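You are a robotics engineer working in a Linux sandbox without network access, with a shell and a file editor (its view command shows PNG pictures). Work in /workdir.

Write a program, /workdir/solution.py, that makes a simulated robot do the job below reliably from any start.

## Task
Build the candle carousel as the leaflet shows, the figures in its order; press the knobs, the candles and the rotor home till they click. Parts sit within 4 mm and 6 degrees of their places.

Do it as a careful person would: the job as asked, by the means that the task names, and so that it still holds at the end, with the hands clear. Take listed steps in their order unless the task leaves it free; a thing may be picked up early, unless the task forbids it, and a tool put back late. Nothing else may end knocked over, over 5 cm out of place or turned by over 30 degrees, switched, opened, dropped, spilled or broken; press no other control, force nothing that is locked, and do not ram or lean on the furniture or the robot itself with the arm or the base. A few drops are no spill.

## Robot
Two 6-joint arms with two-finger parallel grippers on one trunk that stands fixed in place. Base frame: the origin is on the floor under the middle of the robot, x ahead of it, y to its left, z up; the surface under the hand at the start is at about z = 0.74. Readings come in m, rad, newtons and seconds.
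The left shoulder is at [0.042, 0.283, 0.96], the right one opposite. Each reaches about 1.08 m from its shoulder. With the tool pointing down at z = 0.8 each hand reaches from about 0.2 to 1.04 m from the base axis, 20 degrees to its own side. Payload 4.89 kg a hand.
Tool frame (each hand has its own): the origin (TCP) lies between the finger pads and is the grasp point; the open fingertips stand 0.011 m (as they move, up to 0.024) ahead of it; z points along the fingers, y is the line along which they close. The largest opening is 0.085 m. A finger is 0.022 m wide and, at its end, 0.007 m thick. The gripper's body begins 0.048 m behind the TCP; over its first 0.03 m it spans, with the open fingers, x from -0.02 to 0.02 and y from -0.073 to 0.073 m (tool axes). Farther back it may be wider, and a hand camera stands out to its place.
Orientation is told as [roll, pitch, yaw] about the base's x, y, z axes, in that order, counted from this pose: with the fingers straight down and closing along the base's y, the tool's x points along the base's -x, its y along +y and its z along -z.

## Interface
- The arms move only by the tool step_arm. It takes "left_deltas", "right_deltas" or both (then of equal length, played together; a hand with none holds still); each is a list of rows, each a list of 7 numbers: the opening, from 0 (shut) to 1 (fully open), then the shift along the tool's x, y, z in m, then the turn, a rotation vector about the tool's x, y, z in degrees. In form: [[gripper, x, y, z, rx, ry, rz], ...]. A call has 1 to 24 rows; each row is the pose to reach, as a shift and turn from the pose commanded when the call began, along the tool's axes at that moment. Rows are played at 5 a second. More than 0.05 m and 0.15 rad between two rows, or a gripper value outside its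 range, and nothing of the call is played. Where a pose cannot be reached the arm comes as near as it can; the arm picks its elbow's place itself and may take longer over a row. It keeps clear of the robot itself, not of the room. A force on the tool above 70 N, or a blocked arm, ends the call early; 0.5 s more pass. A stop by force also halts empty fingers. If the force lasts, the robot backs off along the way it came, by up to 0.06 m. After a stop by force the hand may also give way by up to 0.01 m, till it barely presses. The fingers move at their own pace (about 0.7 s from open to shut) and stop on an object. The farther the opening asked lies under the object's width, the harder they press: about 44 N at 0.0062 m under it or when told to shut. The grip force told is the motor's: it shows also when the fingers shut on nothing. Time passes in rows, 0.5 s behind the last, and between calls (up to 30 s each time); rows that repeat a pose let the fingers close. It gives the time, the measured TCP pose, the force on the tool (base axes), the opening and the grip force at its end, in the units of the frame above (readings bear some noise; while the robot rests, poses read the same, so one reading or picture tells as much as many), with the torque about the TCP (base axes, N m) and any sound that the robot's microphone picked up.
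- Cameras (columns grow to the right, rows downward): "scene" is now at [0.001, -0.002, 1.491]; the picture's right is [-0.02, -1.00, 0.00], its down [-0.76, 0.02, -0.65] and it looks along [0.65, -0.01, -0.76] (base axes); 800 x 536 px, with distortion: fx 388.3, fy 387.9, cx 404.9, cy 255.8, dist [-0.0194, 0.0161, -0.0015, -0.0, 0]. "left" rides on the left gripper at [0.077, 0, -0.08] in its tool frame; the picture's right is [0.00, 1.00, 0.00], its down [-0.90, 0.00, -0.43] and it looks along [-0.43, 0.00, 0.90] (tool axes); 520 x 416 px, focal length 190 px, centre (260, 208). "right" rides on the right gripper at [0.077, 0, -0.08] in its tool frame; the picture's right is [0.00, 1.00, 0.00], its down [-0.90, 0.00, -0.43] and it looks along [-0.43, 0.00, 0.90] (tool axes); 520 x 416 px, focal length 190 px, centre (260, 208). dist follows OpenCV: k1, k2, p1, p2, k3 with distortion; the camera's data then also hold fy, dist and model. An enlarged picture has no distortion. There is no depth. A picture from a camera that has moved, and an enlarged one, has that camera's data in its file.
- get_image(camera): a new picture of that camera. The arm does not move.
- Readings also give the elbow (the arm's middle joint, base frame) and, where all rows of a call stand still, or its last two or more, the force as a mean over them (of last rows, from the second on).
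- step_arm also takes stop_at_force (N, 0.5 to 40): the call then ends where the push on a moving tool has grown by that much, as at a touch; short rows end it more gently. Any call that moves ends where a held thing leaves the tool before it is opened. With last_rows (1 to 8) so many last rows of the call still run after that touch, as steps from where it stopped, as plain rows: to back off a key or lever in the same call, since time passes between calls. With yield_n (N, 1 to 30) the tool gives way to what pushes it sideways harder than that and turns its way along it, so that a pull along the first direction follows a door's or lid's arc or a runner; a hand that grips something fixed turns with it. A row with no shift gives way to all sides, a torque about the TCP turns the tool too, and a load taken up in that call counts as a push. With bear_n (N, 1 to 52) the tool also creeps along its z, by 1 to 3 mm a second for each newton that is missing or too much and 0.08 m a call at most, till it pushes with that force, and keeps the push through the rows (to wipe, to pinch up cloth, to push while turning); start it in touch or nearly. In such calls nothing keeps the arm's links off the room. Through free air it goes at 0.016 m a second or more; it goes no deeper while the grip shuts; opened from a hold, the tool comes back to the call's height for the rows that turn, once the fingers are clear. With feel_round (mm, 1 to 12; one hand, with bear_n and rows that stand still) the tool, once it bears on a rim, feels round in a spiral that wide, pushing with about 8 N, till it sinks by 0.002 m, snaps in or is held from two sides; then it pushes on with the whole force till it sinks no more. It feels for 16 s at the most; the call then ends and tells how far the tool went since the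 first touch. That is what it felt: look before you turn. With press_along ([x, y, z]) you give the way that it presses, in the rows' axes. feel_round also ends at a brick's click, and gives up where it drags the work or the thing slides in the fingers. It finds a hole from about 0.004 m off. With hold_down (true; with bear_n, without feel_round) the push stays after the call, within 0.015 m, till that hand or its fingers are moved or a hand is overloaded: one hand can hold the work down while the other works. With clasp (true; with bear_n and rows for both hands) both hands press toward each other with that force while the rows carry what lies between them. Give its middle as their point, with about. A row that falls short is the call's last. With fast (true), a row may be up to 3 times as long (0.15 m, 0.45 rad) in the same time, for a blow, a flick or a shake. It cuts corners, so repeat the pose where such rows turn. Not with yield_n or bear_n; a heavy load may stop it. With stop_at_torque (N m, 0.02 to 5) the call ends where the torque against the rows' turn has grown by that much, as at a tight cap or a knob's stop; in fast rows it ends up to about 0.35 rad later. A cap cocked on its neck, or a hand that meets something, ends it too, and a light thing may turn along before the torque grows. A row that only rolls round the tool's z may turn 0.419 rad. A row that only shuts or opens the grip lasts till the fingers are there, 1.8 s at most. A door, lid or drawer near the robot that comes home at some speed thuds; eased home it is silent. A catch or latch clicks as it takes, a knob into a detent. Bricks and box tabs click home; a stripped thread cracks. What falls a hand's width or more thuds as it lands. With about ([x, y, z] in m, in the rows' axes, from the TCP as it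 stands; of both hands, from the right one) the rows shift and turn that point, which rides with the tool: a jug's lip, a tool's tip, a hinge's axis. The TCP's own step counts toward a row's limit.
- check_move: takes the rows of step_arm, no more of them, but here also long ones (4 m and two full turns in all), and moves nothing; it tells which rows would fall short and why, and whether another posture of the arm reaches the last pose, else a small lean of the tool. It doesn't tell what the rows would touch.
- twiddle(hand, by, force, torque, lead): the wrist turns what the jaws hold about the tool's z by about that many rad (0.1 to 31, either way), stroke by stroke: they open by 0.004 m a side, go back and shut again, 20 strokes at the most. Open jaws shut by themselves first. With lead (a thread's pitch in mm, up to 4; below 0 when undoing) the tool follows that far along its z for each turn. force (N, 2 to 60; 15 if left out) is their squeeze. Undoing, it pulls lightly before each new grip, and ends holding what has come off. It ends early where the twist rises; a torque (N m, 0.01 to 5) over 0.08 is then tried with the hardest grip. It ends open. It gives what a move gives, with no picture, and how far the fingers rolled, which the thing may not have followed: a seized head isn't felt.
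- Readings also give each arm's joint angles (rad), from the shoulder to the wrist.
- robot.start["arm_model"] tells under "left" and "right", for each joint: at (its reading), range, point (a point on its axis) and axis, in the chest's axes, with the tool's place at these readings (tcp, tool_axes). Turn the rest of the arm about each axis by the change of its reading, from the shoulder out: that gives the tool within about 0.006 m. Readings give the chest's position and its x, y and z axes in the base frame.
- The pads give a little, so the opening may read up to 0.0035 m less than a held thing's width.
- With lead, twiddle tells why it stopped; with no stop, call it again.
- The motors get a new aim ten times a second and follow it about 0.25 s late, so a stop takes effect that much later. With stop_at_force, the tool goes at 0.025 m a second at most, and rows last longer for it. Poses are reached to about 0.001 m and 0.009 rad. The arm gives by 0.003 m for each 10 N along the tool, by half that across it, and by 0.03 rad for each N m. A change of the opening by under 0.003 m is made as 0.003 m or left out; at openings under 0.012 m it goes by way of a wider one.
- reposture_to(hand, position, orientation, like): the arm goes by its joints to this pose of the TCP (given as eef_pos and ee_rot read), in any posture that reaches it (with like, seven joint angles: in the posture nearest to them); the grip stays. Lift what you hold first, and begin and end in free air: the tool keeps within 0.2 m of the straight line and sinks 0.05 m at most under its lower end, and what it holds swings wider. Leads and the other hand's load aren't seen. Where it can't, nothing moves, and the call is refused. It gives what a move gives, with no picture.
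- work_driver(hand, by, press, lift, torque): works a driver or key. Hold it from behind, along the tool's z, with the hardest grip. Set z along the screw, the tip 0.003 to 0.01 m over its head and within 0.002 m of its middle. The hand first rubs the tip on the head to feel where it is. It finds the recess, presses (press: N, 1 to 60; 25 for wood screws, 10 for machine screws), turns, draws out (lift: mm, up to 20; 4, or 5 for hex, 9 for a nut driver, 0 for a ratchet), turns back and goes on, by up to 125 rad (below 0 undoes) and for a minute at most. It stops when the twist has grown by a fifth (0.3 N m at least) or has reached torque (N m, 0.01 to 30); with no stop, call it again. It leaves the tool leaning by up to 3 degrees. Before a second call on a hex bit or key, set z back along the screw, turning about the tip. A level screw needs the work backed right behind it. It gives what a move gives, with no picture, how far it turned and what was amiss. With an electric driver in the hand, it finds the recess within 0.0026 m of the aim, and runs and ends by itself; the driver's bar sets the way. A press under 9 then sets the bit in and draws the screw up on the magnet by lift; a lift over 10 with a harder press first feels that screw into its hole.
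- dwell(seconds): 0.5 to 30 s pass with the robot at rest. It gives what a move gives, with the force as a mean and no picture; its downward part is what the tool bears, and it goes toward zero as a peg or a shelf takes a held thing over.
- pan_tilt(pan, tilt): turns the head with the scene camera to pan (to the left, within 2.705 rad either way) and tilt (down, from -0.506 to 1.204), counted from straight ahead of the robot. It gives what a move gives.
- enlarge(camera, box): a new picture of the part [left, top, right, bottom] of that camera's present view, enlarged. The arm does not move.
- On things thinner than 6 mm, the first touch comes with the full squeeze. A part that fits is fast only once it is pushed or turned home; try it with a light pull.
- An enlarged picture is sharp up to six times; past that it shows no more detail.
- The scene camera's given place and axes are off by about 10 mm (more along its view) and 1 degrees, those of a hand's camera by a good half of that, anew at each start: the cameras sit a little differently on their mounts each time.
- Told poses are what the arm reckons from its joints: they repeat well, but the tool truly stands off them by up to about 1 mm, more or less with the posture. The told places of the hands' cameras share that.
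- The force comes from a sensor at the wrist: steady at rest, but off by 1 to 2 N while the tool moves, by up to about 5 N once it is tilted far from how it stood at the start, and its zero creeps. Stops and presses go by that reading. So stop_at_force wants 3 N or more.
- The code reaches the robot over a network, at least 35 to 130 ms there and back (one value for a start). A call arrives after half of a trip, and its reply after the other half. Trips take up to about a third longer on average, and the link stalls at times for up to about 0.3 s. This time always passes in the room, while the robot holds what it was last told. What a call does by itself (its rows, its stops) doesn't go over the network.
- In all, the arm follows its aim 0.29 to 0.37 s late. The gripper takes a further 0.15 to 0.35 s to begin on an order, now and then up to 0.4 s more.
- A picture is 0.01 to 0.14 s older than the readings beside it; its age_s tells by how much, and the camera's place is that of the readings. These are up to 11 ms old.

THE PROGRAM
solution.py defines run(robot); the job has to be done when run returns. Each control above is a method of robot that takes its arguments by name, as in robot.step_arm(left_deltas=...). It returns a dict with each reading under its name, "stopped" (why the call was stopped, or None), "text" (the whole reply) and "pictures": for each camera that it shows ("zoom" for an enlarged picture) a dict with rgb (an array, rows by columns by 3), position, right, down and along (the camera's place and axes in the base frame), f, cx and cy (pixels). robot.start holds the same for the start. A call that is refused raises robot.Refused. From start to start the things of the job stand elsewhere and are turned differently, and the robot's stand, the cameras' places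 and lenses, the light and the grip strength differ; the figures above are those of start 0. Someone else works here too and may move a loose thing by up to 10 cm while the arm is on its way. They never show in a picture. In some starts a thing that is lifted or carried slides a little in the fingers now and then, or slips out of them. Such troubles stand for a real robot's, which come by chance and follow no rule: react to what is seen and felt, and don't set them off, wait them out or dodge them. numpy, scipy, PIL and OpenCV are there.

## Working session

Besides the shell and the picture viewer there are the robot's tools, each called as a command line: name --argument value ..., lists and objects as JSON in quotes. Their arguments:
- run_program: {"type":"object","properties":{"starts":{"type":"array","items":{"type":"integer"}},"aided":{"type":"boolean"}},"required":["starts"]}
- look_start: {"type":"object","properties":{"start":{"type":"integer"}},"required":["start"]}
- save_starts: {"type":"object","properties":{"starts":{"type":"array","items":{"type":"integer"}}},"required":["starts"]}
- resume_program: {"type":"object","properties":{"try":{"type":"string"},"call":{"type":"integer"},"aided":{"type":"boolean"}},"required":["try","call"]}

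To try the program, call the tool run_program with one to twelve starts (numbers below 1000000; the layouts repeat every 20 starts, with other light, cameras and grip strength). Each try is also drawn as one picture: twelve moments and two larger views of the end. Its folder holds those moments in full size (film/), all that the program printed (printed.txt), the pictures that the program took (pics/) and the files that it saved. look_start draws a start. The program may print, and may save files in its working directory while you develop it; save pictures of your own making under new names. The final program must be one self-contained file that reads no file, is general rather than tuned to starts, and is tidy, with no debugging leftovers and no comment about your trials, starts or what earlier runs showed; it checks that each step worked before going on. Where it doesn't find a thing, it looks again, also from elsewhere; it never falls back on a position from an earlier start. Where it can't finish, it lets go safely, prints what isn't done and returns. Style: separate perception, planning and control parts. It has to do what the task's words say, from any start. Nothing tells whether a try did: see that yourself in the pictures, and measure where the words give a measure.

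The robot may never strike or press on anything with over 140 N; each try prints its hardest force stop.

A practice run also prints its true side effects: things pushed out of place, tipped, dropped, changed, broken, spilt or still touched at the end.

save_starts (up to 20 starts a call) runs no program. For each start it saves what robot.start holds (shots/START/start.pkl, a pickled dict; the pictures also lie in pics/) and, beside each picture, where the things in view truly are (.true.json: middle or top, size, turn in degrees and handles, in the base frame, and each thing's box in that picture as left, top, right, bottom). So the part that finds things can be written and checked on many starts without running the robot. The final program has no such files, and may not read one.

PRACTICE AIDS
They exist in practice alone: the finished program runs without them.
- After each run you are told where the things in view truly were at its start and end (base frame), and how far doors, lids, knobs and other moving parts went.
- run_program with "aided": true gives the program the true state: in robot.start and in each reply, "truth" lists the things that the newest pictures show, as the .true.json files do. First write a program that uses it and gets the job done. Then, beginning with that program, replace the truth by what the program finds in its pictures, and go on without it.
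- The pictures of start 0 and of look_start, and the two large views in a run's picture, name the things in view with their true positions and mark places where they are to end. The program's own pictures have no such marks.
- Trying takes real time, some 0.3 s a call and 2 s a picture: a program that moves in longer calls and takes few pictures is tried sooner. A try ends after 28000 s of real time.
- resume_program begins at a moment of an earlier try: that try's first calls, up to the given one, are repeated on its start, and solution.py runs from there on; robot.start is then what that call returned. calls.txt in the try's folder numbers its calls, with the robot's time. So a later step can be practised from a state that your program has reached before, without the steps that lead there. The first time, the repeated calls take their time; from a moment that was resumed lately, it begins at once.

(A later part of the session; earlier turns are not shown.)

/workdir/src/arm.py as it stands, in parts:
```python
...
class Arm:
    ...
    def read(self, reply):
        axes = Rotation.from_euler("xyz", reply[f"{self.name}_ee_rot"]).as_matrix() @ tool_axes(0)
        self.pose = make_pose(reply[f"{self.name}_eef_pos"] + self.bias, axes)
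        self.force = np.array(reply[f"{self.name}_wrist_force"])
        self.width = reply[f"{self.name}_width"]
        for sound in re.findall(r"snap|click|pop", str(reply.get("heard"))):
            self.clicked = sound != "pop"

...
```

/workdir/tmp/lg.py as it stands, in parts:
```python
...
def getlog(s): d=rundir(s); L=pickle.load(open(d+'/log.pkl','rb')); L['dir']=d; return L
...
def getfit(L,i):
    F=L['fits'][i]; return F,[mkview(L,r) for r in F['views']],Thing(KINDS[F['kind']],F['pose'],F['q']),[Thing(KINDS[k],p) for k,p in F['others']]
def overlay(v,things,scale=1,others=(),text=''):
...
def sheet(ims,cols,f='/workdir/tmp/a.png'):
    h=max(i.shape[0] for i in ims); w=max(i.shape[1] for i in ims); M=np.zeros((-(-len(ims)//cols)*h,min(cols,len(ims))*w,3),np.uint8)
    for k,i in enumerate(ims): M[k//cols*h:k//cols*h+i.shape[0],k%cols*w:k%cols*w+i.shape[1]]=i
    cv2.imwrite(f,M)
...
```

```bash
cd /workdir; cat src/vision.py
```

```text
from leaflet import *
# ======================================================================================
# Perception, part 1: views, and fitting a known shape to the edges in them.
# ======================================================================================

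SHAPE_DOUBT = 0.3 * MM
MOUNT_DOUBT = (0.006, 0.006, 0.01, 0.012, 0.012, 0.012)


class Camera:
    """A hand camera: its told mount, the correction found for it, and how it sees the table's colour."""

    def __init__(self, picture, tool):
        self.mount = make_pose(CAMERA_PLACE, (inverse(tool) @ told_pose(picture))[:3, :3])
        self.optics = picture["f"], picture["cx"], picture["cy"]
        self.size = picture["rgb"].shape[1::-1]
        self.correction = np.eye(4)
        self.table_tone = np.zeros(3)

    def box_around(self, tool, points, room):
        """The part of the picture that shows these points with some room (m) around them."""
        focal, cx, cy = self.optics
        local = transform(inverse(tool @ self.mount @ self.correction), points)
        depth = np.maximum(local[:, 2:], 0.02)
        pixels, pad = local[:, :2] / depth * focal + (cx, cy), focal * room / depth
        low, high = (pixels - pad).min(axis=0), (pixels + pad).max(axis=0)
        size = np.array(self.size, float)
        half = size / 2 * np.clip(((high - low) / size).max(), 1 / 6, 1)
        centre = np.clip((low + high) / 2, half, size - half)
        return [int(round(value)) for value in (*(centre - half), *(centre + half))]


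def told_pose(picture):
    left, _, right = np.linalg.svd(np.c_[picture["right"], picture["down"], picture["along"]])
    return make_pose(picture["position"], left @ right)


def tone_of(rgb):
    """Log brightness, log red / green and log green / blue."""
    logs = np.log(rgb.astype(np.float32) + 6)
    red, green, blue = logs[..., 0], logs[..., 1], logs[..., 2]
    return np.stack([logs.mean(axis=-1), red - green, green - blue], axis=-1)


def ramp(value, zero, one):
    return np.clip((value - zero) / (one - zero), 0, 1)


def lookup(image, pixels):
    """Bilinear samples of an image at an array of (column, row)."""
    flat = pixels.reshape(-1, 2).astype(np.float32)
    padded = np.zeros((-(-max(len(flat), 1) // 1024) * 1024, 2), np.float32)
    padded[:len(flat)] = flat
    samples = cv2.remap(image, padded.reshape(-1, 1024, 2), None, cv2.INTER_LINEAR, borderMode=cv2.BORDER_REPLICATE)
    return samples.reshape(len(padded), -1)[:len(flat)].reshape(pixels.shape[:-1] + image.shape[2:])


# Colours, told by their tone relative to the table top, which cancels the light and the camera's cast.
COLOURS = {
    "red": lambda light, red, yellow: ramp(red, 0.4, 0.65),
    "green": lambda light, red, yellow: ramp(red, -0.3, -0.5),
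    "white": lambda light, red, yellow: ramp(yellow, -0.06, -0.16) * ramp(red, 0.02, -0.05)
    * ramp(red, -0.45, -0.3) * ramp(light, -0.9, -0.6),
    "black": lambda light, red, yellow: ramp(light, -0.2, -0.55) * ramp(red + yellow, -0.12, -0.3),
    "walnut": lambda light, red, yellow: ramp(light, -0.12, -0.32) * ramp(red - 0.5 * yellow, 0.04, 0.12)
    * ramp(red, 0.85, 0.6),
    "brass": lambda light, red, yellow: ramp(yellow, 0.2, 0.5) * ramp(red, -0.4, -0.25),
    "beech": lambda light, red, yellow: ramp(yellow, 0.04, 0.1) * ramp(yellow, 0.55, 0.4) * ramp(red, 0.02, 0.06)
    * ramp(red, 0.45, 0.3),
    "pale": lambda light, red, yellow: ramp(light, -0.1, 0.35) * ramp(yellow, -0.32, -0.22),
    "paper": lambda light, red, yellow: ndimage.binary_fill_holes((red + yellow < -0.18) & (light > -1.2)),
    "table": lambda light, red, yellow: ramp(np.abs(red), 0.13, 0.08) * ramp(np.abs(yellow), 0.17, 0.11)
    * ramp(light, -0.9, -0.6),
}


class View:
    """One picture with the camera's place; the hand that carries the camera, and its load, hide part of it."""

    def __init__(self, picture, camera, opening, load=None):
        self.rgb, self.camera, self.told = picture["rgb"], camera, told_pose(picture)
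        self.focal = picture["f"]
        self.centre = np.array([picture["cx"], picture["cy"]]) - 0.5
        self.size = np.array(self.rgb.shape[1::-1])
        self.tool = self.told @ inverse(camera.mount)
        self.screens = [([block for block, _ in hand_blocks(opening) if block not in CAMERA_BLOCKS], self.tool)]
        if load:
            self.screens.append((load.kind.solids, self.tool @ load.pose))
        self.cache = {}
        self.mask([])

    @property
    def pose(self):
        return self.told @ self.camera.correction

    def project(self, points):
        local = transform(inverse(self.pose), points)
        return local[..., :2] / np.maximum(local[..., 2:], 1e-3) * self.focal + self.centre

    def shows(self, pixels, border=2):
        return np.all((pixels > border) & (pixels < self.size - 1 - border), axis=-1)

    def mask(self, things):
        """Takes the pixels that the hand and these things cover out of the search for other things."""
        self.masked = np.zeros(self.rgb.shape[:2], np.uint8)
        for solids, frame in (*self.screens, *((thing.kind.solids, thing.pose) for thing in things)):
            for solid in solids:
                points = transform(frame, solid.shell)
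                points = points[transform(inverse(self.pose), points)[:, 2] > 0.01]
                if len(points) > 2:
                    hull = cv2.convexHull(np.round(self.project(points)).astype(np.int32))
                    cv2.fillConvexPoly(self.masked, hull, 1)
                    cv2.polylines(self.masked, [hull], True, 1, 3)

    def pixel_size(self, point):
        return max(transform(inverse(self.pose), point)[2], 0.02) / self.focal

    def smooth(self, blur):
        blur = round(2 * blur) / 2
        if blur not in self.cache:
            self.cache[blur] = cv2.GaussianBlur(np.log(self.rgb.astype(np.float32) + 25), (0, 0), blur)
        return self.cache[blur]

    def colour(self, name):
        if name not in self.cache:
            tone = tone_of(cv2.GaussianBlur(self.rgb, (0, 0), 0.8)) - self.camera.table_tone
            self.cache[name] = COLOURS[name](*np.moveaxis(tone, -1, 0)).astype(np.float32)
        return self.cache[name]

    def outline(self, kind, pose, others=()):
        """The visible edges of a thing, as points and tangents in its own frame."""
        place = self.pose[:3, 3]
        eye = transform(inverse(pose), place)
        spacing = max(4 * self.pixel_size(transform(pose, kind.middle)), 0.6 * MM)
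        points, tangents = map(np.vstack, zip(*(solid.edges(eye, spacing) for solid in kind.solids)))
        keep = self.shows(self.project(transform(pose, points)))
        points, tangents = points[keep], tangents[keep]
        screens = [(kind.solids, pose), *self.screens, *((other.kind.solids, other.pose) for other in others)]
        for (solids, frame), margin in zip(screens, [0.15 * MM] + [-0.4 * MM] * len(screens)):
            into = inverse(frame)
            keep = ~hidden_by(solids, transform(into @ pose, points), transform(into, place), margin)
            points, tangents = points[keep], tangents[keep]
        return points, tangents

    def normals(self, points, tangents):
        run = unit(self.project(points + 0.1 * MM * tangents) - self.project(points))
        return np.stack([run[..., 1], -run[..., 0]], axis=-1)

    def match(self, points, tangents, reach):
        """Finds an edge within `reach` pixels of each point.

        Gives how each point's image moves across its edge as the point moves, the gaps, and the contrasts.
        """
        pixels, normals = self.project(points), self.normals(points, tangents)
        offsets = np.arange(-np.ceil(2 * reach) - 3, np.ceil(2 * reach) + 4) / 2
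        across = pixels[:, None] + offsets[:, None] * normals[:, None]
        along = normals[:, None, ::-1] * (1.5, -1.5)
        profile = sum(lookup(self.smooth(1.0), across + k * along) for k in (-1, 0, 1)) / 3
        slope, offsets = np.linalg.norm(profile[:, 2:] - profile[:, :-2], axis=-1), offsets[1:-1]
        peaks = (slope[:, 1:-1] >= slope[:, :-2]) & (slope[:, 1:-1] >= slope[:, 2:])
        merit = np.sqrt(slope[:, 1:-1]) * peaks * np.exp(-(offsets[1:-1] / reach) ** 2)
        rows, best = np.arange(len(points)), merit.argmax(axis=1) + 1
        before, peak, after = (slope[rows, best + k] for k in (-1, 0, 1))
        gaps = offsets[best] + 0.25 * np.clip((before - after) / np.minimum(before - 2 * peak + after, -1e-9), -2, 2)
        return self.motion(points, normals), gaps, ramp(peak * (merit.max(axis=1) > 0), 0.012, 0.045)

    def motion(self, points, directions):
        """How fast each point's image moves in its direction as the point moves along x, y and z."""
        slant = np.sum(directions * (self.project(points) - self.centre), axis=1, keepdims=True) / self.focal
        depth = transform(inverse(self.pose), points)[:, 2:]
        return np.c_[directions, -slant] @ self.pose[:3, :3].T * self.focal / depth


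@dataclass(eq=False)
class Thing:
    """A thing at a pose; quality is the share of its visible outline that was found on edges."""
    kind: Kind
    pose: np.ndarray
    quality: float = 1.0

    @property
    def middle(self):
        return transform(self.pose, self.kind.middle)

    @property
    def cloud(self):
        return transform(self.pose, self.kind.cloud)


def shifts(*vectors):
    """Ways in which a pose may be off, as rows of (shift, turn), each one standard deviation long."""
    return np.c_[np.array(vectors, float), np.zeros((len(vectors), 3))]


def turns(pose, pivot, *vectors):
    return np.c_[np.cross(vectors, pose[:3, 3] - pivot), np.array(vectors, float)]


def best_aligned(kind, poses, views, step, others=(), pull=0.0):
    """Of nearby poses, `step` metres apart, the one whose outline lies on the most edges, with its score.

    pull: the share of its score that a pose loses for each metre that it is from the middle one.
    """
    poses = np.array(poses)
    nominal, scores = poses[len(poses) // 2], np.zeros(len(poses))
    for view in views:
        points, tangents = view.outline(kind, nominal, others)
        if len(points) < 8:
            continue
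        pick = np.linspace(0, len(points) - 1, min(len(points), 220)).astype(int)
        points, tangents = points[pick], tangents[pick]
        blur = np.clip(0.45 * step / view.pixel_size(transform(nominal, kind.middle)), 1.0, 5.0)
        image = view.smooth(blur)
        for chunk in np.array_split(np.arange(len(poses)), len(poses) // 1500 + 1):
            axes = poses[chunk, :3, :3].transpose(0, 2, 1)
            world = points @ axes + poses[chunk, None, :3, 3]
            pixels, normals = view.project(world), blur * view.normals(world, tangents @ axes)
            across, along = (np.linalg.norm(lookup(image, pixels + d) - lookup(image, pixels - d), axis=-1)
                             for d in (normals, normals[..., ::-1] * (1, -1)))
            contrast = np.maximum(across - along, 0)
            scores[chunk] += np.sum(contrast / (contrast + 0.12) * view.shows(pixels), axis=1)
    scores = (scores + 1) * (1 - pull * np.linalg.norm((poses - nominal)[:, :3] @ np.r_[kind.middle, 1], axis=1))
    return scores.max(), poses[scores.argmax()]


def edge_equations(view, pose, outline, reach):
    """Weighted least-squares rows for a shift and turn of the pose, and how many points sit on edges."""
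    points, tangents = transform(pose, outline[0]), outline[1] @ pose[:3, :3].T
    doubt = SHAPE_DOUBT / view.pixel_size(points.mean(axis=0))
    reach = max(reach, 1.5 * doubt)
    motion, gaps, contrast = view.match(points, tangents, reach)
    weights = contrast / (1 + (gaps / (0.35 * reach)) ** 2) * min(1.0, 60 / len(points)) / (0.6 ** 2 + doubt ** 2)
    rows = np.c_[motion, np.cross(points - pose[:3, 3], motion)]
    return rows, gaps, weights, np.sum(contrast * ramp(np.abs(gaps) / max(1.0, 0.7 * doubt), 1.8, 1.0))


def fit(thing, views, freedom, start=None, slack=1.5 * MM, others=()):
    """Refines a thing's pose on the edges, within `freedom` of its present pose."""
    pose = thing.pose if start is None else start
    state = np.linalg.lstsq(freedom.T, offset(thing.pose, pose), rcond=None)[0]
    for round_, share in enumerate((1, 1, 0.7, 0.5, 0.35, 0.25, 0.2, 0.2)):
        if round_ in (0, 3):
            outlines = [(view, view.outline(thing.kind, pose, others)) for view in views]
            outlines = [(view, outline) for view, outline in outlines if len(outline[0]) >= 8]
        system, pull, found = np.eye(len(state)), -state, 0.0
        for view, outline in outlines:
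            reach = np.clip(share * slack / view.pixel_size(transform(pose, thing.kind.middle)), 2.0, 14.0)
            rows, gaps, weights, hits = edge_equations(view, pose, outline, reach)
            rows = rows @ freedom.T
            system, pull, found = system + rows.T * weights @ rows, pull + rows.T @ (weights * gaps), found + hits
        step = np.linalg.solve(system, pull)
        state, pose = state + step, nudged(pose, step @ freedom)
    return Thing(thing.kind, pose, found / max(sum(len(outline[0]) for _, outline in outlines), 1))


def pose_grid(pose, *sweeps):
    """Poses around one pose; each sweep is (row of shift and turn for one step, steps to either side)."""
    ranges = [np.arange(-count, count + 1) for _, count in sweeps]
    steps = np.array(list(itertools.product(*ranges))) @ np.array([row for row, _ in sweeps])
    poses = np.tile(np.eye(4), (len(steps), 1, 1))
    poses[:, :3, :3] = Rotation.from_rotvec(steps[:, 3:]).as_matrix() @ pose[:3, :3]
    poses[:, :3, 3] = pose[:3, 3] + steps[:, :3]
    return poses


def point_equations(view, pose, points, targets):
    """Least-squares rows, gaps and weights that bring points of a thing onto given pixels."""
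    points, directions = np.tile(transform(pose, points), (2, 1)), np.repeat(np.eye(2), len(points), axis=0)
    motion = view.motion(points, directions)
    gaps = np.sum((np.tile(targets, (2, 1)) - view.project(points)) * directions, axis=1)
    return np.c_[motion, np.cross(points - pose[:3, 3], motion)], gaps, np.ones(len(gaps))


def calibration_step(prior, pose, equations, height_doubt):
    """One step toward the camera mounts and the base pose that meet each (view, rows, gaps, weights)."""
    cameras = list(dict.fromkeys(view.camera for view, *_ in equations))
    doubts = np.r_[0.02, 0.02, height_doubt, 0.001, 0.001, 0.05, np.tile(MOUNT_DOUBT, len(cameras))]
    system = np.eye(len(doubts))
    pull = -np.concatenate([offset(prior, pose), *(offset(np.eye(4), each.correction) for each in cameras)]) / doubts
    for view, rows, gaps, weights in equations:
        axes, lever = view.pose[:3, :3], pose[:3, 3] - view.pose[:3, 3]
        own = -np.c_[rows[:, :3] @ axes, (rows[:, 3:] + np.cross(lever, rows[:, :3])) @ axes]
        rows = np.hstack([rows, *(own * (each is view.camera) for each in cameras)]) * doubts
        system, pull = system + rows.T * weights @ rows, pull + rows.T @ (weights * gaps)
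    steps = (np.linalg.solve(system, pull) * doubts).reshape(-1, 6)
    for camera, step in zip(cameras, steps[1:]):
        camera.correction = camera.correction @ nudged(np.eye(4), step)
    return nudged(pose, steps[0])


def calibrate(views, base, slack, height_doubt, sightings=()):
    """Finds the cameras' true mounts, with the base's pose, from views of the base from several sides.

    sightings: (view, the base where that view shows it), to start from if a mount is far off.
    """
    pose, points = base.pose, circle(70, 25) * MM
    targets = [(view, view.project(transform(seen.pose, points))) for view, seen in sightings]
    for _ in range(3 if targets else 0):
        equations = [(view, *point_equations(view, pose, points, pixels)) for view, pixels in targets]
        pose = calibration_step(base.pose, pose, equations, height_doubt)
    for round_, share in enumerate((1, 1, 0.7, 0.5, 0.3, 0.2, 0.1, 0.1, 0.1, 0.1)):
        if round_ in (0, 4):
            outlines = [(view, view.outline(BASE, pose)) for view in views]
            outlines = [(view, outline) for view, outline in outlines if len(outline[0]) >= 40]
        reaches = [np.clip(share * slack / view.pixel_size(pose[:3, 3]), 2.0, 10.0) for view, _ in outlines]
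        found = [(view, *edge_equations(view, pose, outline, reach)) for (view, outline), reach in zip(outlines, reaches)]
        pose = calibration_step(base.pose, pose, [each[:4] for each in found], height_doubt)
    return Thing(BASE, pose, sum(each[4] for each in found) / max(sum(len(outline[0]) for _, outline in outlines), 1))
```

```bash
cd /workdir; python - <<'E'
exec(open('tmp/lg.py').read().split("if __name__")[0])
ims=[]
for r,i in (('027_start25',307),('027_start29',389)):
    L=getlog(r); F,V,t,o=getfit(L,i)
    for v in V[::2]:
        ims.append(overlay(v,[t],1,o,'#%s %s n%d'%(i,F['kind'],v.n)))
sheet(ims,2)
E
```

```text
(no output)
```

View /workdir/tmp/a.png

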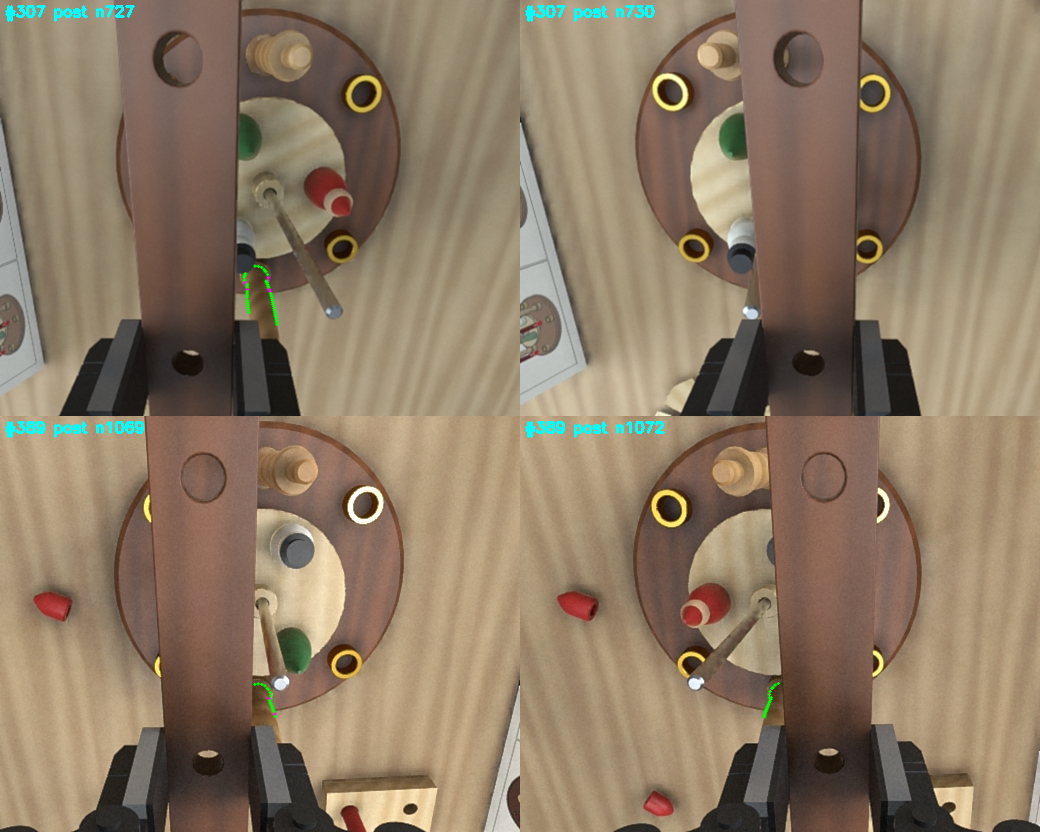

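```bash
cd /workdir; awk '/\[284\]  plan spindle/{f=1} f' runs/027_start33/full.txt | grep -v "sharpen\|measure_anyhow\|find_fallen\|<lambda>" | head -120 | cut -c1-170
```

```text
[284]  plan spindle left pick 107/-22/0 place 95/70/0 cost 1.2 
[289]   fit#74 measure_resting spindle q0.84 [ 0.1 -0.1 -0.8  0.4  0.1  0. ]
[292]   fit#75 take spindle q0.87 [ 0.3 -0.6 -1.   0.   0.   0.1]
[292]   fit#76 take spindle q0.87 [ 0.1 -0.1 -0.1 -0.  -0.   0. ]
[294]   fit#77 measure_gripped spindle q0.85 [ 0.2 -0.4 -0.  -0.   0.   0.1]
[301]   fit#78 measure_seated bearing q0.96 [-2. -1. -0. -0.  0.  0.]
[303]   fit#79 refined spindle q0.93 [ 0.2  0.3 -0.   0.1 -0.1  0. ]
[303]   fit#80 refined spindle q0.92 [-0.   1.7 -0.7  1.2  0.   0. ]
[310]   sink False F [-3.6 -4.  11. ] part [-0.7  1.8 34. ]
[319]   sink False F [-3.9 -3.5  5.9] part [-1.2  2.9 34. ]
[328]   sink False F [-3.5 -3.9  6.2] part [-2.3  2.2 34. ]
[335]   sink False F [-3.4 -3.9  6. ] part [-0.8  0.8 33.8]
[344]   sink False F [-3.3 -3.6  6.1] part [-0.4  3.2 33.9]
[353]   sink False F [-3.  -4.7  6.7] part [-0.3  1.8 33.9]
[363]   sink False F [-3.4 -3.1 11.6] part [-1.3  0.3 33.8]
[368]   sink True F [-3.5 -3.8  0.2] part [ 0.8  2.  34.4]
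[369]   play 3 6 False F [-3.  -3.8  1.7] w6.1 err [-0.1 -0.4 -0. ] part [ 0.9  1.9 33.9]
Trouble: the spindle does not go down.
[378]   fit#82 measure_seated bearing q0.91 [ 1.6  0.6  0.2 -0.  -0.   0. ]
[378]   home bearing [ -0.3   0.4   0.2  -0.    0.  -89.7]
[378]  recovered; loose:  ['spindle']
[378] STEP 1 spindle 
[384]   fit#83 measure_seated bearing q0.94 [-0.2 -0.2  0.   0.   0.  -0. ]
[386]   fit#84 refined spindle q0.95 [ 1.3  2.1 -0.5  1.  -0.6 -0. ]
[386]   fit#85 refined spindle q0.96 [ 1.5  2.6 -0.5  1.7 -1.  -0. ]
[393]   sink False F [ 1.3 -0.3  7.8] part [-1.  -0.2 34.7]
[401]   sink False F [ 2.  -0.1  6.6] part [ 0.   0.4 34.9]
[409]   sink False F [1.5 0.2 6.5] part [-0.9  1.9 34.6]
[416]   sink False F [ 0.8 -0.1  6.2] part [-1.8  0.3 34.6]
[424]   sink False F [0.7 0.2 6.9] part [ 0.2  1.  34.4]
[433]   sink False F [1.4 0.5 9.1] part [ 0.1 -1.8 34.4]
[440]   sink False F [ 1.1 -0.1  7.2] part [-1.6  1.3 34.7]
[448]   sink False F [ 1.2 -0.1  9.9] part [-0.4  0.1 34.2]
[457]   sink True F [ 0.8 -0.5 -0.8] part [ 1.1  0.  31.4]
[458]   play 2 6 True F [2.3 0.6 0. ] w6.1 err [ 0.1 -0.8  0.2] part [-0.  -0.2 26.1]
[459]   play 7 6 True F [1.5 0.2 0.3] w6.1 err [-0.4 -0.6 -0.2] part [ 0.2  0.3 19.2]
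[468]   fit#86 measure_seated spindle q0.36 [ 0.1 -0.1  1.2 -2.3 -2.8  0. ]
Trouble: the spindle is not home.
[479]   fit#88 measure_seated bearing q0.84 [-0.9 -0.7 -0.2 -0.   0.   0. ]
[479]   home bearing [ -1.2   1.5  -0.2  -0.    0.  -89.7]
[479]   fit#89 measure_seated spindle q0.29 [-0.1  0.7 -0.5  3.1 -2.  -0. ]
[479]   UNDO spindle
[513]   fit#90 measure_freely spindle q0.49 [-0.4  0.3  0.5  0.2  0.2  0.1]
[513]   fit#91 measure_freely spindle q0.33 [ 0.2  1.3 -0.5  0.6 -0.2  0.1]
[513]   fit#92 measure_freely spindle q0.29 [ 0.9 -0.2 -0.6 -0.1 -0.2 -0.1]
[513]   fit#93 measure_freely spindle q0.71 [ 0.3  0.1 -2.1 -0.5  0.3  0.1]
[513]   fit#94 measure_freely spindle q0.54 [-1.1 -0.4  1.1  0.1 -0.1  0.2]
[513]   fit#95 measure_freely spindle q0.28 [ 0.4 -1.  -0.  -0.3 -0.3 -0.3]
[513]   fit#96 measure_freely spindle q0.77 [-0.5  0.8 -1.4 -0.4  0.3  0.3]
[513]   fit#97 measure_freely spindle q0.63 [ 0.3 -0.6 -1.5  0.  -0.1  0.5]
[522]   fit#98 measure_freely spindle q0.80 [ 0.  -0.1  0.7  0.3 -0.2 -0.1]
[522]   fit#99 measure_freely spindle q0.34 [-0.3  0.1 -0.8  0.7 -0.5 -0. ]
[522]   CONFIRM spindle 3 [660.  84. 762.] lean 93 q0.77 -> [([661.0, 83.0, 763.0], 93, 0.8)]
[522]  recovered; loose:  []
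[522] STEP 1 spindle 
[522]  plan spindle left pick -124/-23/0 place -115/70/-0 cost 1.1 
[526]   fit#101 measure_resting spindle q0.79 [ 0.   0.   0.1  0.2 -0.2  0. ]
[529]   fit#102 take spindle q0.80 [ 0.4  0.5 -0.2  0.  -0.  -0. ]
[529]   fit#103 take spindle q0.77 [ 0.   0.   0.1  0.   0.  -0. ]
[531]   fit#104 measure_gripped spindle q0.83 [ 0.5 -0.2  0.1  0.  -0.  -0.2]
[540]   fit#105 refined spindle q0.92 [-0.  -0.5  0.1 -0.2  0.   0. ]
[540]   fit#106 refined spindle q0.91 [ 0.8  1.6  1.3  0.  -0.   0. ]
[549]   sink True F [ 0.9 -0.2  0.6] part [-1.9  1.6 32.5]
[550]   play 3 6 True F [0.9 0.1 0.3] w6.1 err [ 0.3 -0.1  0.2] part [-1.3  1.2 26.1]
[551]   play 7 6 False F [ 0.3 -0.2  1.8] w6.1 err [ 0.1  0.1 -0. ] part [-0.9  1.3 23.4]
[560]   fit#107 measure_seated spindle q0.36 [-0.   0.1 -0.7 10.  -4.8 -0. ]
Trouble: the spindle is not home.
[571]   fit#109 measure_seated bearing q0.93 [ 1.2  1.8  0.8  0.   0.  -0. ]
[571]   home bearing [  0.6   0.2   0.8   0.    0.  -89.7]
[571]   fit#110 measure_seated spindle q0.29 [-0.8 -0.  -0.8  3.6 -4.6 -0. ]
[571]   UNDO spindle
[605]   fit#111 measure_freely spindle q0.44 [-0.4 -0.4  0.4 -0.1  0.1  0. ]
[605]   fit#112 measure_freely spindle q0.37 [ 0.6 -0.9 -1.  -0.4  0.1 -0.1]
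[605]   fit#113 measure_freely spindle q0.37 [ 0.4 -0.5 -1.2 -0.5 -0.1 -0.1]
[605]   fit#114 measure_freely spindle q0.77 [ 0.   0.4 -0.5  0.1 -0.1 -0.2]
[605]   fit#115 measure_freely spindle q0.24 [-0.1 -2.  -0.2 -0.3  0.3  1.1]
[605]   fit#116 measure_freely spindle q0.29 [-0.8 -0.3  0.9 -0.1  0.6  0.2]
[605]   fit#117 measure_freely spindle q0.77 [-0.1  0.  -0.   0.  -0.  -0. ]
[605]   fit#118 measure_freely spindle q0.63 [ 0.4  0.8 -0.5  0.6 -0.5  0.3]
[614]   fit#119 measure_freely spindle q0.76 [ 0.1 -0.5  0.7 -0.1  0.1  0. ]
[614]   fit#120 measure_freely spindle q0.42 [ 0.3 -0.8 -0.5 -0.4  0.3 -0.4]
[614]   CONFIRM spindle 3 [670. 198. 762.] lean 93 q0.77 -> [([670.0, 198.0, 762.0], 93, 0.76)]
[614]  recovered; loose:  []
[614] STEP 1 spindle 
[614]  plan spindle left pick 47/-23/0 place 27/70/0 cost 1.1 
[619]   fit#122 measure_resting spindle q0.81 [ 0.   0.1  0.4 -0.6  0.5 -0.2]
[622]   fit#123 take spindle q0.79 [-0.4 -0.3 -0.7  0.   0.  -0.2]
[622]   fit#124 take spindle q0.80 [-0.1 -0.1 -0.3  0.   0.  -0.1]
[624]   fit#125 measure_gripped spindle q0.89 [-0.3  0.   0.1 -0.   0.1  0. ]
[633]   fit#126 refined spindle q0.89 [ 0.6 -0.1  0.1 -0.1 -0.2  0. ]
[633]   fit#127 refined spindle q0.94 [-1.5 -1.2  1.5 -0.4  0.4  0. ]
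[639]   sink True F [-2.6  2.5 -0.6] part [ 0.4  0.5 33.1]
[640]   play 3 6 True F [-2.7  2.8  0.4] w6.1 err [ 0.  -0.1  0.2] part [ 1.   0.4 26.1]
[641]   play 7 6 False F [-2.4  2.5  1.2] w6.1 err [-0.5 -0.3  0. ] part [ 1.  -0.1 23.3]
[650]   fit#128 measure_seated spindle q0.95 [-0.4 -0.1 -0.7 -0.1  0.3  0. ]
[650]   home spindle [  0.4   0.1  -0.7   0.1  -0.2 -89.9]
[650]  built spindle [ 0.4  0.1 -0. ] lean 0.2
[650] STEP 2 turntable 
[650]  plan turntable left pick -128/42/0 place -104/42/-0 cost 0.9 
[655]   fit#130 measure_resting turntable q0.81 [-0. -0.  0.  0.  0. -0.]
[658]   fit#131 take turntable q0.85 [ 0.  -0.   0.2  0.  -0.  -0. ]
[658]   fit#132 take turntable q0.83 [0.  0.  0.1 0.  0.  0. ]
[660]   fit#133 measure_gripped turntable q0.53 [-0.1  0.3 -0.1 -0.   0.  -1.2]
[661]   FORCED SLIP turntable [457. 243. 777.]
Trouble: the turntable slipped out of the fingers.
[680]   fit#135 measure_seated bearing q0.74 [-0.1  0.6 -4.6  0.   0.  -0. ]
[680]   NOT HOME bearing [  1.2   0.3  -4.6   0.    0.  -89.7]
[680]   UNDO bearing
[680]   UNDO spindle
[714]   fit#136 measure_freely spindle q0.48 [ 0.3  0.5  0.3  0.4 -0.2 -0. ]
[714]   fit#137 measure_freely spindle q0.38 [ 0.2 -0.4 -0.2  0.   0.1  0. ]
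[714]   fit#138 measure_freely spindle q0.35 [-0.5 -0.5 -0.9  0.2  0.3 -0.6]
[714]   fit#139 measure_freely spindle q0.36 [ 0.3 -0.3 -0.8  0.1 -0.3 -0.1]
[714]   fit#140 measure_freely spindle q0.21 [ 0.3 -1.2 -2.3 -0.2 -1.5  0.4]
[714]   fit#141 measure_freely spindle q0.27 [-0.4 -0.8 -2.4 -0.2  0.3 -0.1]
[714]   fit#142 measure_freely spindle q0.37 [-0.2 -0.   0.1  0.2 -0.1  0.2]
[714]   fit#143 measure_freely spindle q0.28 [-0.2 -0.   0.5 -0.1  0.  -0.2]
[714]   fit#144 measure_freely turntable q0.87 [-0.1  0.   0.7  0.1  0.4 -1. ]
[714]   fit#145 measure_freely turntable q0.87 [ 0.  0. -0.  0.  0. -0.]
[714]   fit#146 measure_freely turntable q0.87 [-0.1  0.2  0.2 -0.   0.8 -1.4]
```

```bash
cd /workdir; for f in runs/0{19,2}*_start*/full.txt; do awk -v f=$f '/STEP 8 crossbar/{p=1} /STEP 9/{p=0} p&&/sink/{s=s" | "$3" "$(0)} END{}  p&&/sink/{gsub(/.*sink /,""); gsub(/part.*/,""); printf "%s; ",$0} END{print " " f}' $f; done | grep True | cut -c1-220 | sed 's/runs.//; s/.full.txt//; s/F \[[^]]* \(-\?[0-9.]*\) *\]/\1/g'
```

```text
True -0.8 ; True  ; False 2.3 ; False 2.1 ; True -1.6 ;  021_start6
True  ; True -0.9 ; True -0.9 ;  021_start9
True -0.1 ; True -0.2 ; False  ; False 1.7 ; False 2.7 ; False 2.6 ; False 2.2 ; False 2.5 ; False 2.4 ; 
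True 0.2 ; True 0.2 ; True  ;  023_start22
True -0.2 ; True 4.2 ; True 3.8 ; True -0.6 ; True -0.6 ; True -0.3 ;  023_start24
True  ; True 0.6 ; True 0.4 ;  026_start27
True -0.5 ; True 2.7 ; False 9.7 ; True 3.7 ; True -0.4 ; True  ; True  ; True -0.1 ; True F [ 0.2 -
True -0.6 ; True -0.5 ; True 3.2 ;  027_start29awk: fatal: cannot open file `runs/019*_start*/full.txt' for reading: No such file or directory
```

```bash
cd /workdir; python - <<'E'
exec(open('tmp/lg.py').read().split("if __name__")[0])
ims=[]
L=getlog('027_start33')
for i in (78,79,84,105):
    F,V,t,o=getfit(L,i)
    for v in V[1::2] if len(V)>1 else V:
        ims.append(overlay(v,[t],1,o,'#%s %s n%d'%(i,F['kind'],v.n)))
F,V,t,o=getfit(L,107); ims.append(overlay(V[0],[t],1,o,'107'))
sheet(ims,3)
E
```

```text
(no output)
```

View /workdir/tmp/a.png

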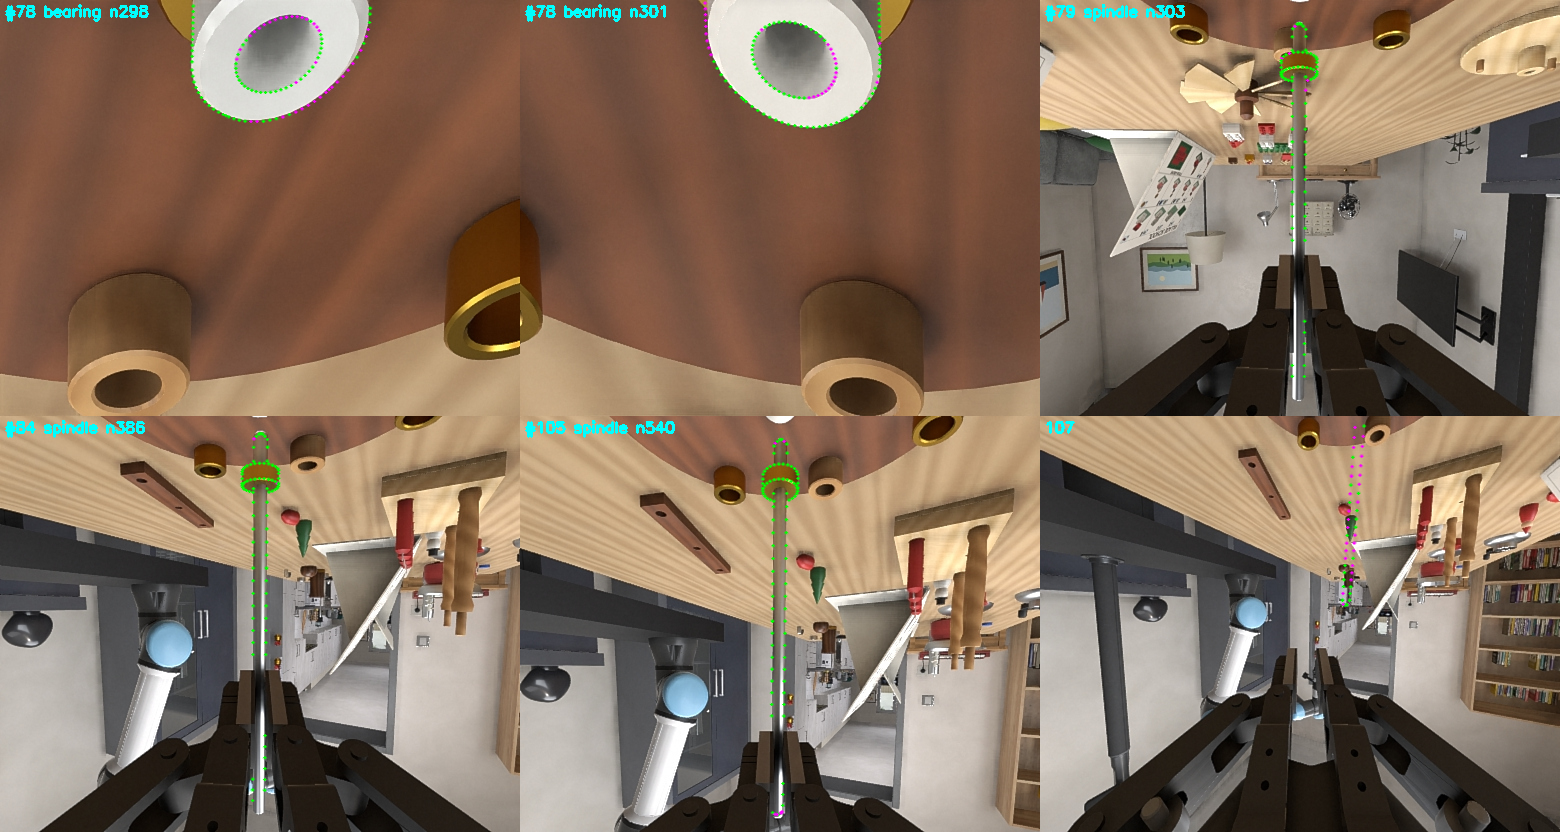

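```bash
cd /workdir; cat tmp/calls.py; python tmp/calls.py 027_start33 540 560; python tmp/calls.py 027_start33 456 468;  python tmp/calls.py 027_start33 639 650; grep -n "^\[55[0-9]\|^\[46[0-9]" runs/027_start33/full.txt | cut -c1-200
```

```text
import pickle,numpy as np,sys
np.set_printoptions(precision=3,suppress=True,linewidth=200)
L=pickle.load(open('/workdir/runs/%s/log.pkl'%sys.argv[1],'rb')); lo,hi=int(sys.argv[2]),int(sys.argv[3])
for n,name,kw,r in L['log']:
    if lo<=n<=hi and name=='step_arm':
        h=[k for k in kw if k.endswith('deltas')][0].split('_')[0]
        print(n,h,len(kw[h+'_deltas']),'t%.1f'%r['t'],np.round(r[h+'_eef_pos'],4),np.round(np.degrees(r[h+'_ee_rot']),1),'F',np.round(r[h+'_wrist_force'],1),'w%.1f'%(r[h+'_width']*1e3),'last',np.round(kw[h+'_deltas'][-1],3),(r['stopped'] or '')[:60])
    elif lo<=n<=hi and name!='enlarge': print(n,name,kw,r['stopped'])
541 left 5 t798.4 [0.674 0.158 0.927] [  -1.9  -69.8 -112.8] F [-0.7  0.1  3.1] w6.1 last [ 0.     0.012  0.     0.004  0.052  0.23  -0.074] 
542 left 1 t799.3 [0.674 0.158 0.927] [  -1.9  -69.8 -112.8] F [-0.5  0.1  3.4] w6.1 last [ 0. -0. -0. -0.  0.  0.  0.] 
543 left 1 t800.3 [0.674 0.158 0.927] [  -1.8  -69.8 -112.9] F [-0.4  0.1  3.1] w6.1 last [0.    0.001 0.    0.    0.    0.    0.   ] 
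544 left 1 t801.2 [0.675 0.158 0.926] [  -1.7  -69.6 -113. ] F [1.  0.1 0.1] w6.1 last [ 0.     0.     0.001 -0.     0.     0.     0.   ] 
545 left 1 t802.1 [0.675 0.158 0.926] [  -1.3  -69.6 -113.3] F [0.8 0.  0.5] w6.1 last [ 0. -0. -0.  0.  0.  0.  0.] 
546 left 1 t803.0 [0.675 0.158 0.925] [  -1.5  -69.7 -113.2] F [0.3 0.1 1.9] w6.1 last [0.    0.001 0.    0.001 0.    0.    0.   ] 
547 left 1 t803.9 [0.674 0.158 0.923] [  -1.6  -69.7 -113. ] F [ 0.4 -0.3  1.4] w6.1 last [0.    0.001 0.    0.001 0.    0.    0.   ] 
548 left 1 t804.8 [0.675 0.158 0.922] [  -1.4  -69.6 -113.3] F [ 1.1 -0.2  0.8] w6.1 last [0.    0.001 0.    0.001 0.    0.    0.   ] 
549 left 1 t805.7 [0.674 0.158 0.92 ] [  -1.5  -69.7 -113.2] F [ 0.9 -0.2  0.6] w6.1 last [0.    0.001 0.    0.001 0.    0.    0.   ] 
550 left 3 t807.0 [0.674 0.158 0.914] [  -1.3  -69.7 -113.3] F [0.9 0.1 0.3] w6.1 last [ 0.     0.006 -0.     0.002  0.     0.     0.   ] 
551 left 7 t808.9 [0.674 0.158 0.911] [  -1.2  -69.6 -113.4] F [ 0.3 -0.2  1.8] w6.1 last [0.    0.006 0.    0.002 0.    0.    0.   ] stopped in row 7 (left hand): the force on the tool changed 
552 left 1 t809.9 [0.674 0.158 0.911] [  -1.3  -69.6 -113.3] F [-0.1 -0.3  0.7] w6.1 last [0. 0. 0. 0. 0. 0. 0.] 
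553 left 1 t811.8 [0.674 0.158 0.911] [  -1.3  -69.6 -113.3] F [0.2 0.1 0.2] w12.8 last [0.154 0.    0.    0.    0.    0.    0.   ] 
554 left 4 t813.4 [0.674 0.158 0.941] [  -1.3  -69.6 -113.3] F [ 0.7 -0.1 -0.1] w12.8 last [ 0.154 -0.028 -0.    -0.01   0.     0.     0.   ] 
555 left 9 t815.9 [0.642 0.173 0.981] [  -1.3  -69.6 -113.3] F [ 1.5 -0.1  0.6] w12.8 last [ 0.154 -0.038 -0.035 -0.014  0.     0.     0.   ] 
558 left 3 t817.5 [0.706 0.144 0.981] [  -1.4  -69.6 -113.3] F [1.3 0.2 0.4] w12.8 last [ 0.154 -0.     0.07   0.     0.012 -0.011  0.036] 
456 left 1 t660.7 [0.676 0.161 0.893] [   0.1  -71.3 -115.3] F [1.3 0.8 3.5] w6.1 last [ 0.     0.001 -0.     0.     0.     0.     0.   ] 
457 left 1 t661.6 [0.676 0.161 0.89 ] [  -0.2  -71.3 -115.1] F [ 0.8 -0.5 -0.8] w6.1 last [ 0.     0.001 -0.     0.     0.     0.     0.   ] 
458 left 2 t662.7 [0.676 0.16  0.885] [   0.1  -71.2 -115.4] F [2.3 0.6 0. ] w6.1 last [0.    0.005 0.    0.003 0.    0.    0.   ] 
459 left 7 t664.9 [0.675 0.16  0.878] [   0.1  -71.2 -115.4] F [1.5 0.2 0.3] w6.1 last [ 0.     0.006 -0.     0.002  0.     0.     0.   ] 
460 left 1 t665.8 [0.675 0.16  0.878] [   0.1  -71.2 -115.4] F [1.6 0.1 0.4] w6.1 last [0. 0. 0. 0. 0. 0. 0.] 
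461 left 1 t667.3 [0.675 0.16  0.878] [   0.1  -71.2 -115.4] F [1.1 0.2 0.7] w12.8 last [0.154 0.    0.    0.    0.    0.    0.   ] 
462 left 4 t668.8 [0.675 0.16  0.908] [   0.1  -71.2 -115.3] F [ 1.  -0.2 -0.3] w12.8 last [ 0.154 -0.028  0.    -0.01   0.     0.     0.   ] 
463 left 10 t671.5 [0.643 0.175 0.977] [   0.1  -71.2 -115.3] F [ 1.4  0.1 -0.2] w12.8 last [ 0.154 -0.066 -0.035 -0.023  0.     0.     0.   ] 
466 left 3 t673.0 [0.707 0.145 0.978] [   0.   -71.1 -115.4] F [ 0.4 -0.1  0.8] w12.8 last [ 0.154 -0.     0.07  -0.     0.055  0.021  0.019] 
639 left 1 t953.4 [0.644 0.127 0.921] [  1.4 -69.8  25.6] F [-2.6  2.5 -0.6] w6.1 last [ 0.     0.001 -0.     0.001  0.     0.     0.   ] 
640 left 3 t954.7 [0.644 0.127 0.914] [  1.2 -69.8  25.8] F [-2.7  2.8  0.4] w6.1 last [0.    0.006 0.001 0.003 0.    0.    0.   ] 
641 left 7 t956.9 [0.643 0.127 0.911] [  0.9 -70.2  26.1] F [-2.4  2.5  1.2] w6.1 last [ 0.     0.006 -0.     0.002  0.     0.     0.   ] stopped in row 7 (left hand): the force on the tool changed 
642 left 1 t957.8 [0.643 0.127 0.911] [  0.9 -70.2  26.1] F [-2.5  2.1  0.8] w6.1 last [ 0. -0.  0. -0.  0.  0.  0.] 
643 left 1 t959.1 [0.644 0.127 0.911] [  1.4 -69.7  25.7] F [-3.3  2.6  0. ] w12.8 last [0.154 0.    0.    0.    0.    0.    0.   ] 
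644 left 5 t960.8 [0.644 0.127 0.941] [  1.4 -69.7  25.7] F [-2.2  2.3 -0.7] w12.8 last [ 0.154 -0.028  0.    -0.01   0.     0.     0.   ] 
645 left 9 t963.4 [0.66  0.096 0.981] [  1.4 -69.7  25.7] F [-3.   2.3 -0.1] w12.8 last [ 0.154 -0.038 -0.035 -0.014  0.     0.     0.   ] 
648 left 3 t964.8 [0.627 0.158 0.981] [  1.3 -69.7  25.7] F [-2.9  2.7 -0.4] w12.8 last [ 0.154  0.     0.07   0.     0.05  -0.019 -0.037] 
136:[468]   fit#86 measure_seated spindle q0.36 [ 0.1 -0.1  1.2 -2.3 -2.8  0. ]
165:[550]   play 3 6 True F [0.9 0.1 0.3] w6.1 err [ 0.3 -0.1  0.2] part [-1.3  1.2 26.1]
166:[551]   play 7 6 False F [ 0.3 -0.2  1.8] w6.1 err [ 0.1  0.1 -0. ] part [-0.9  1.3 23.4]
```

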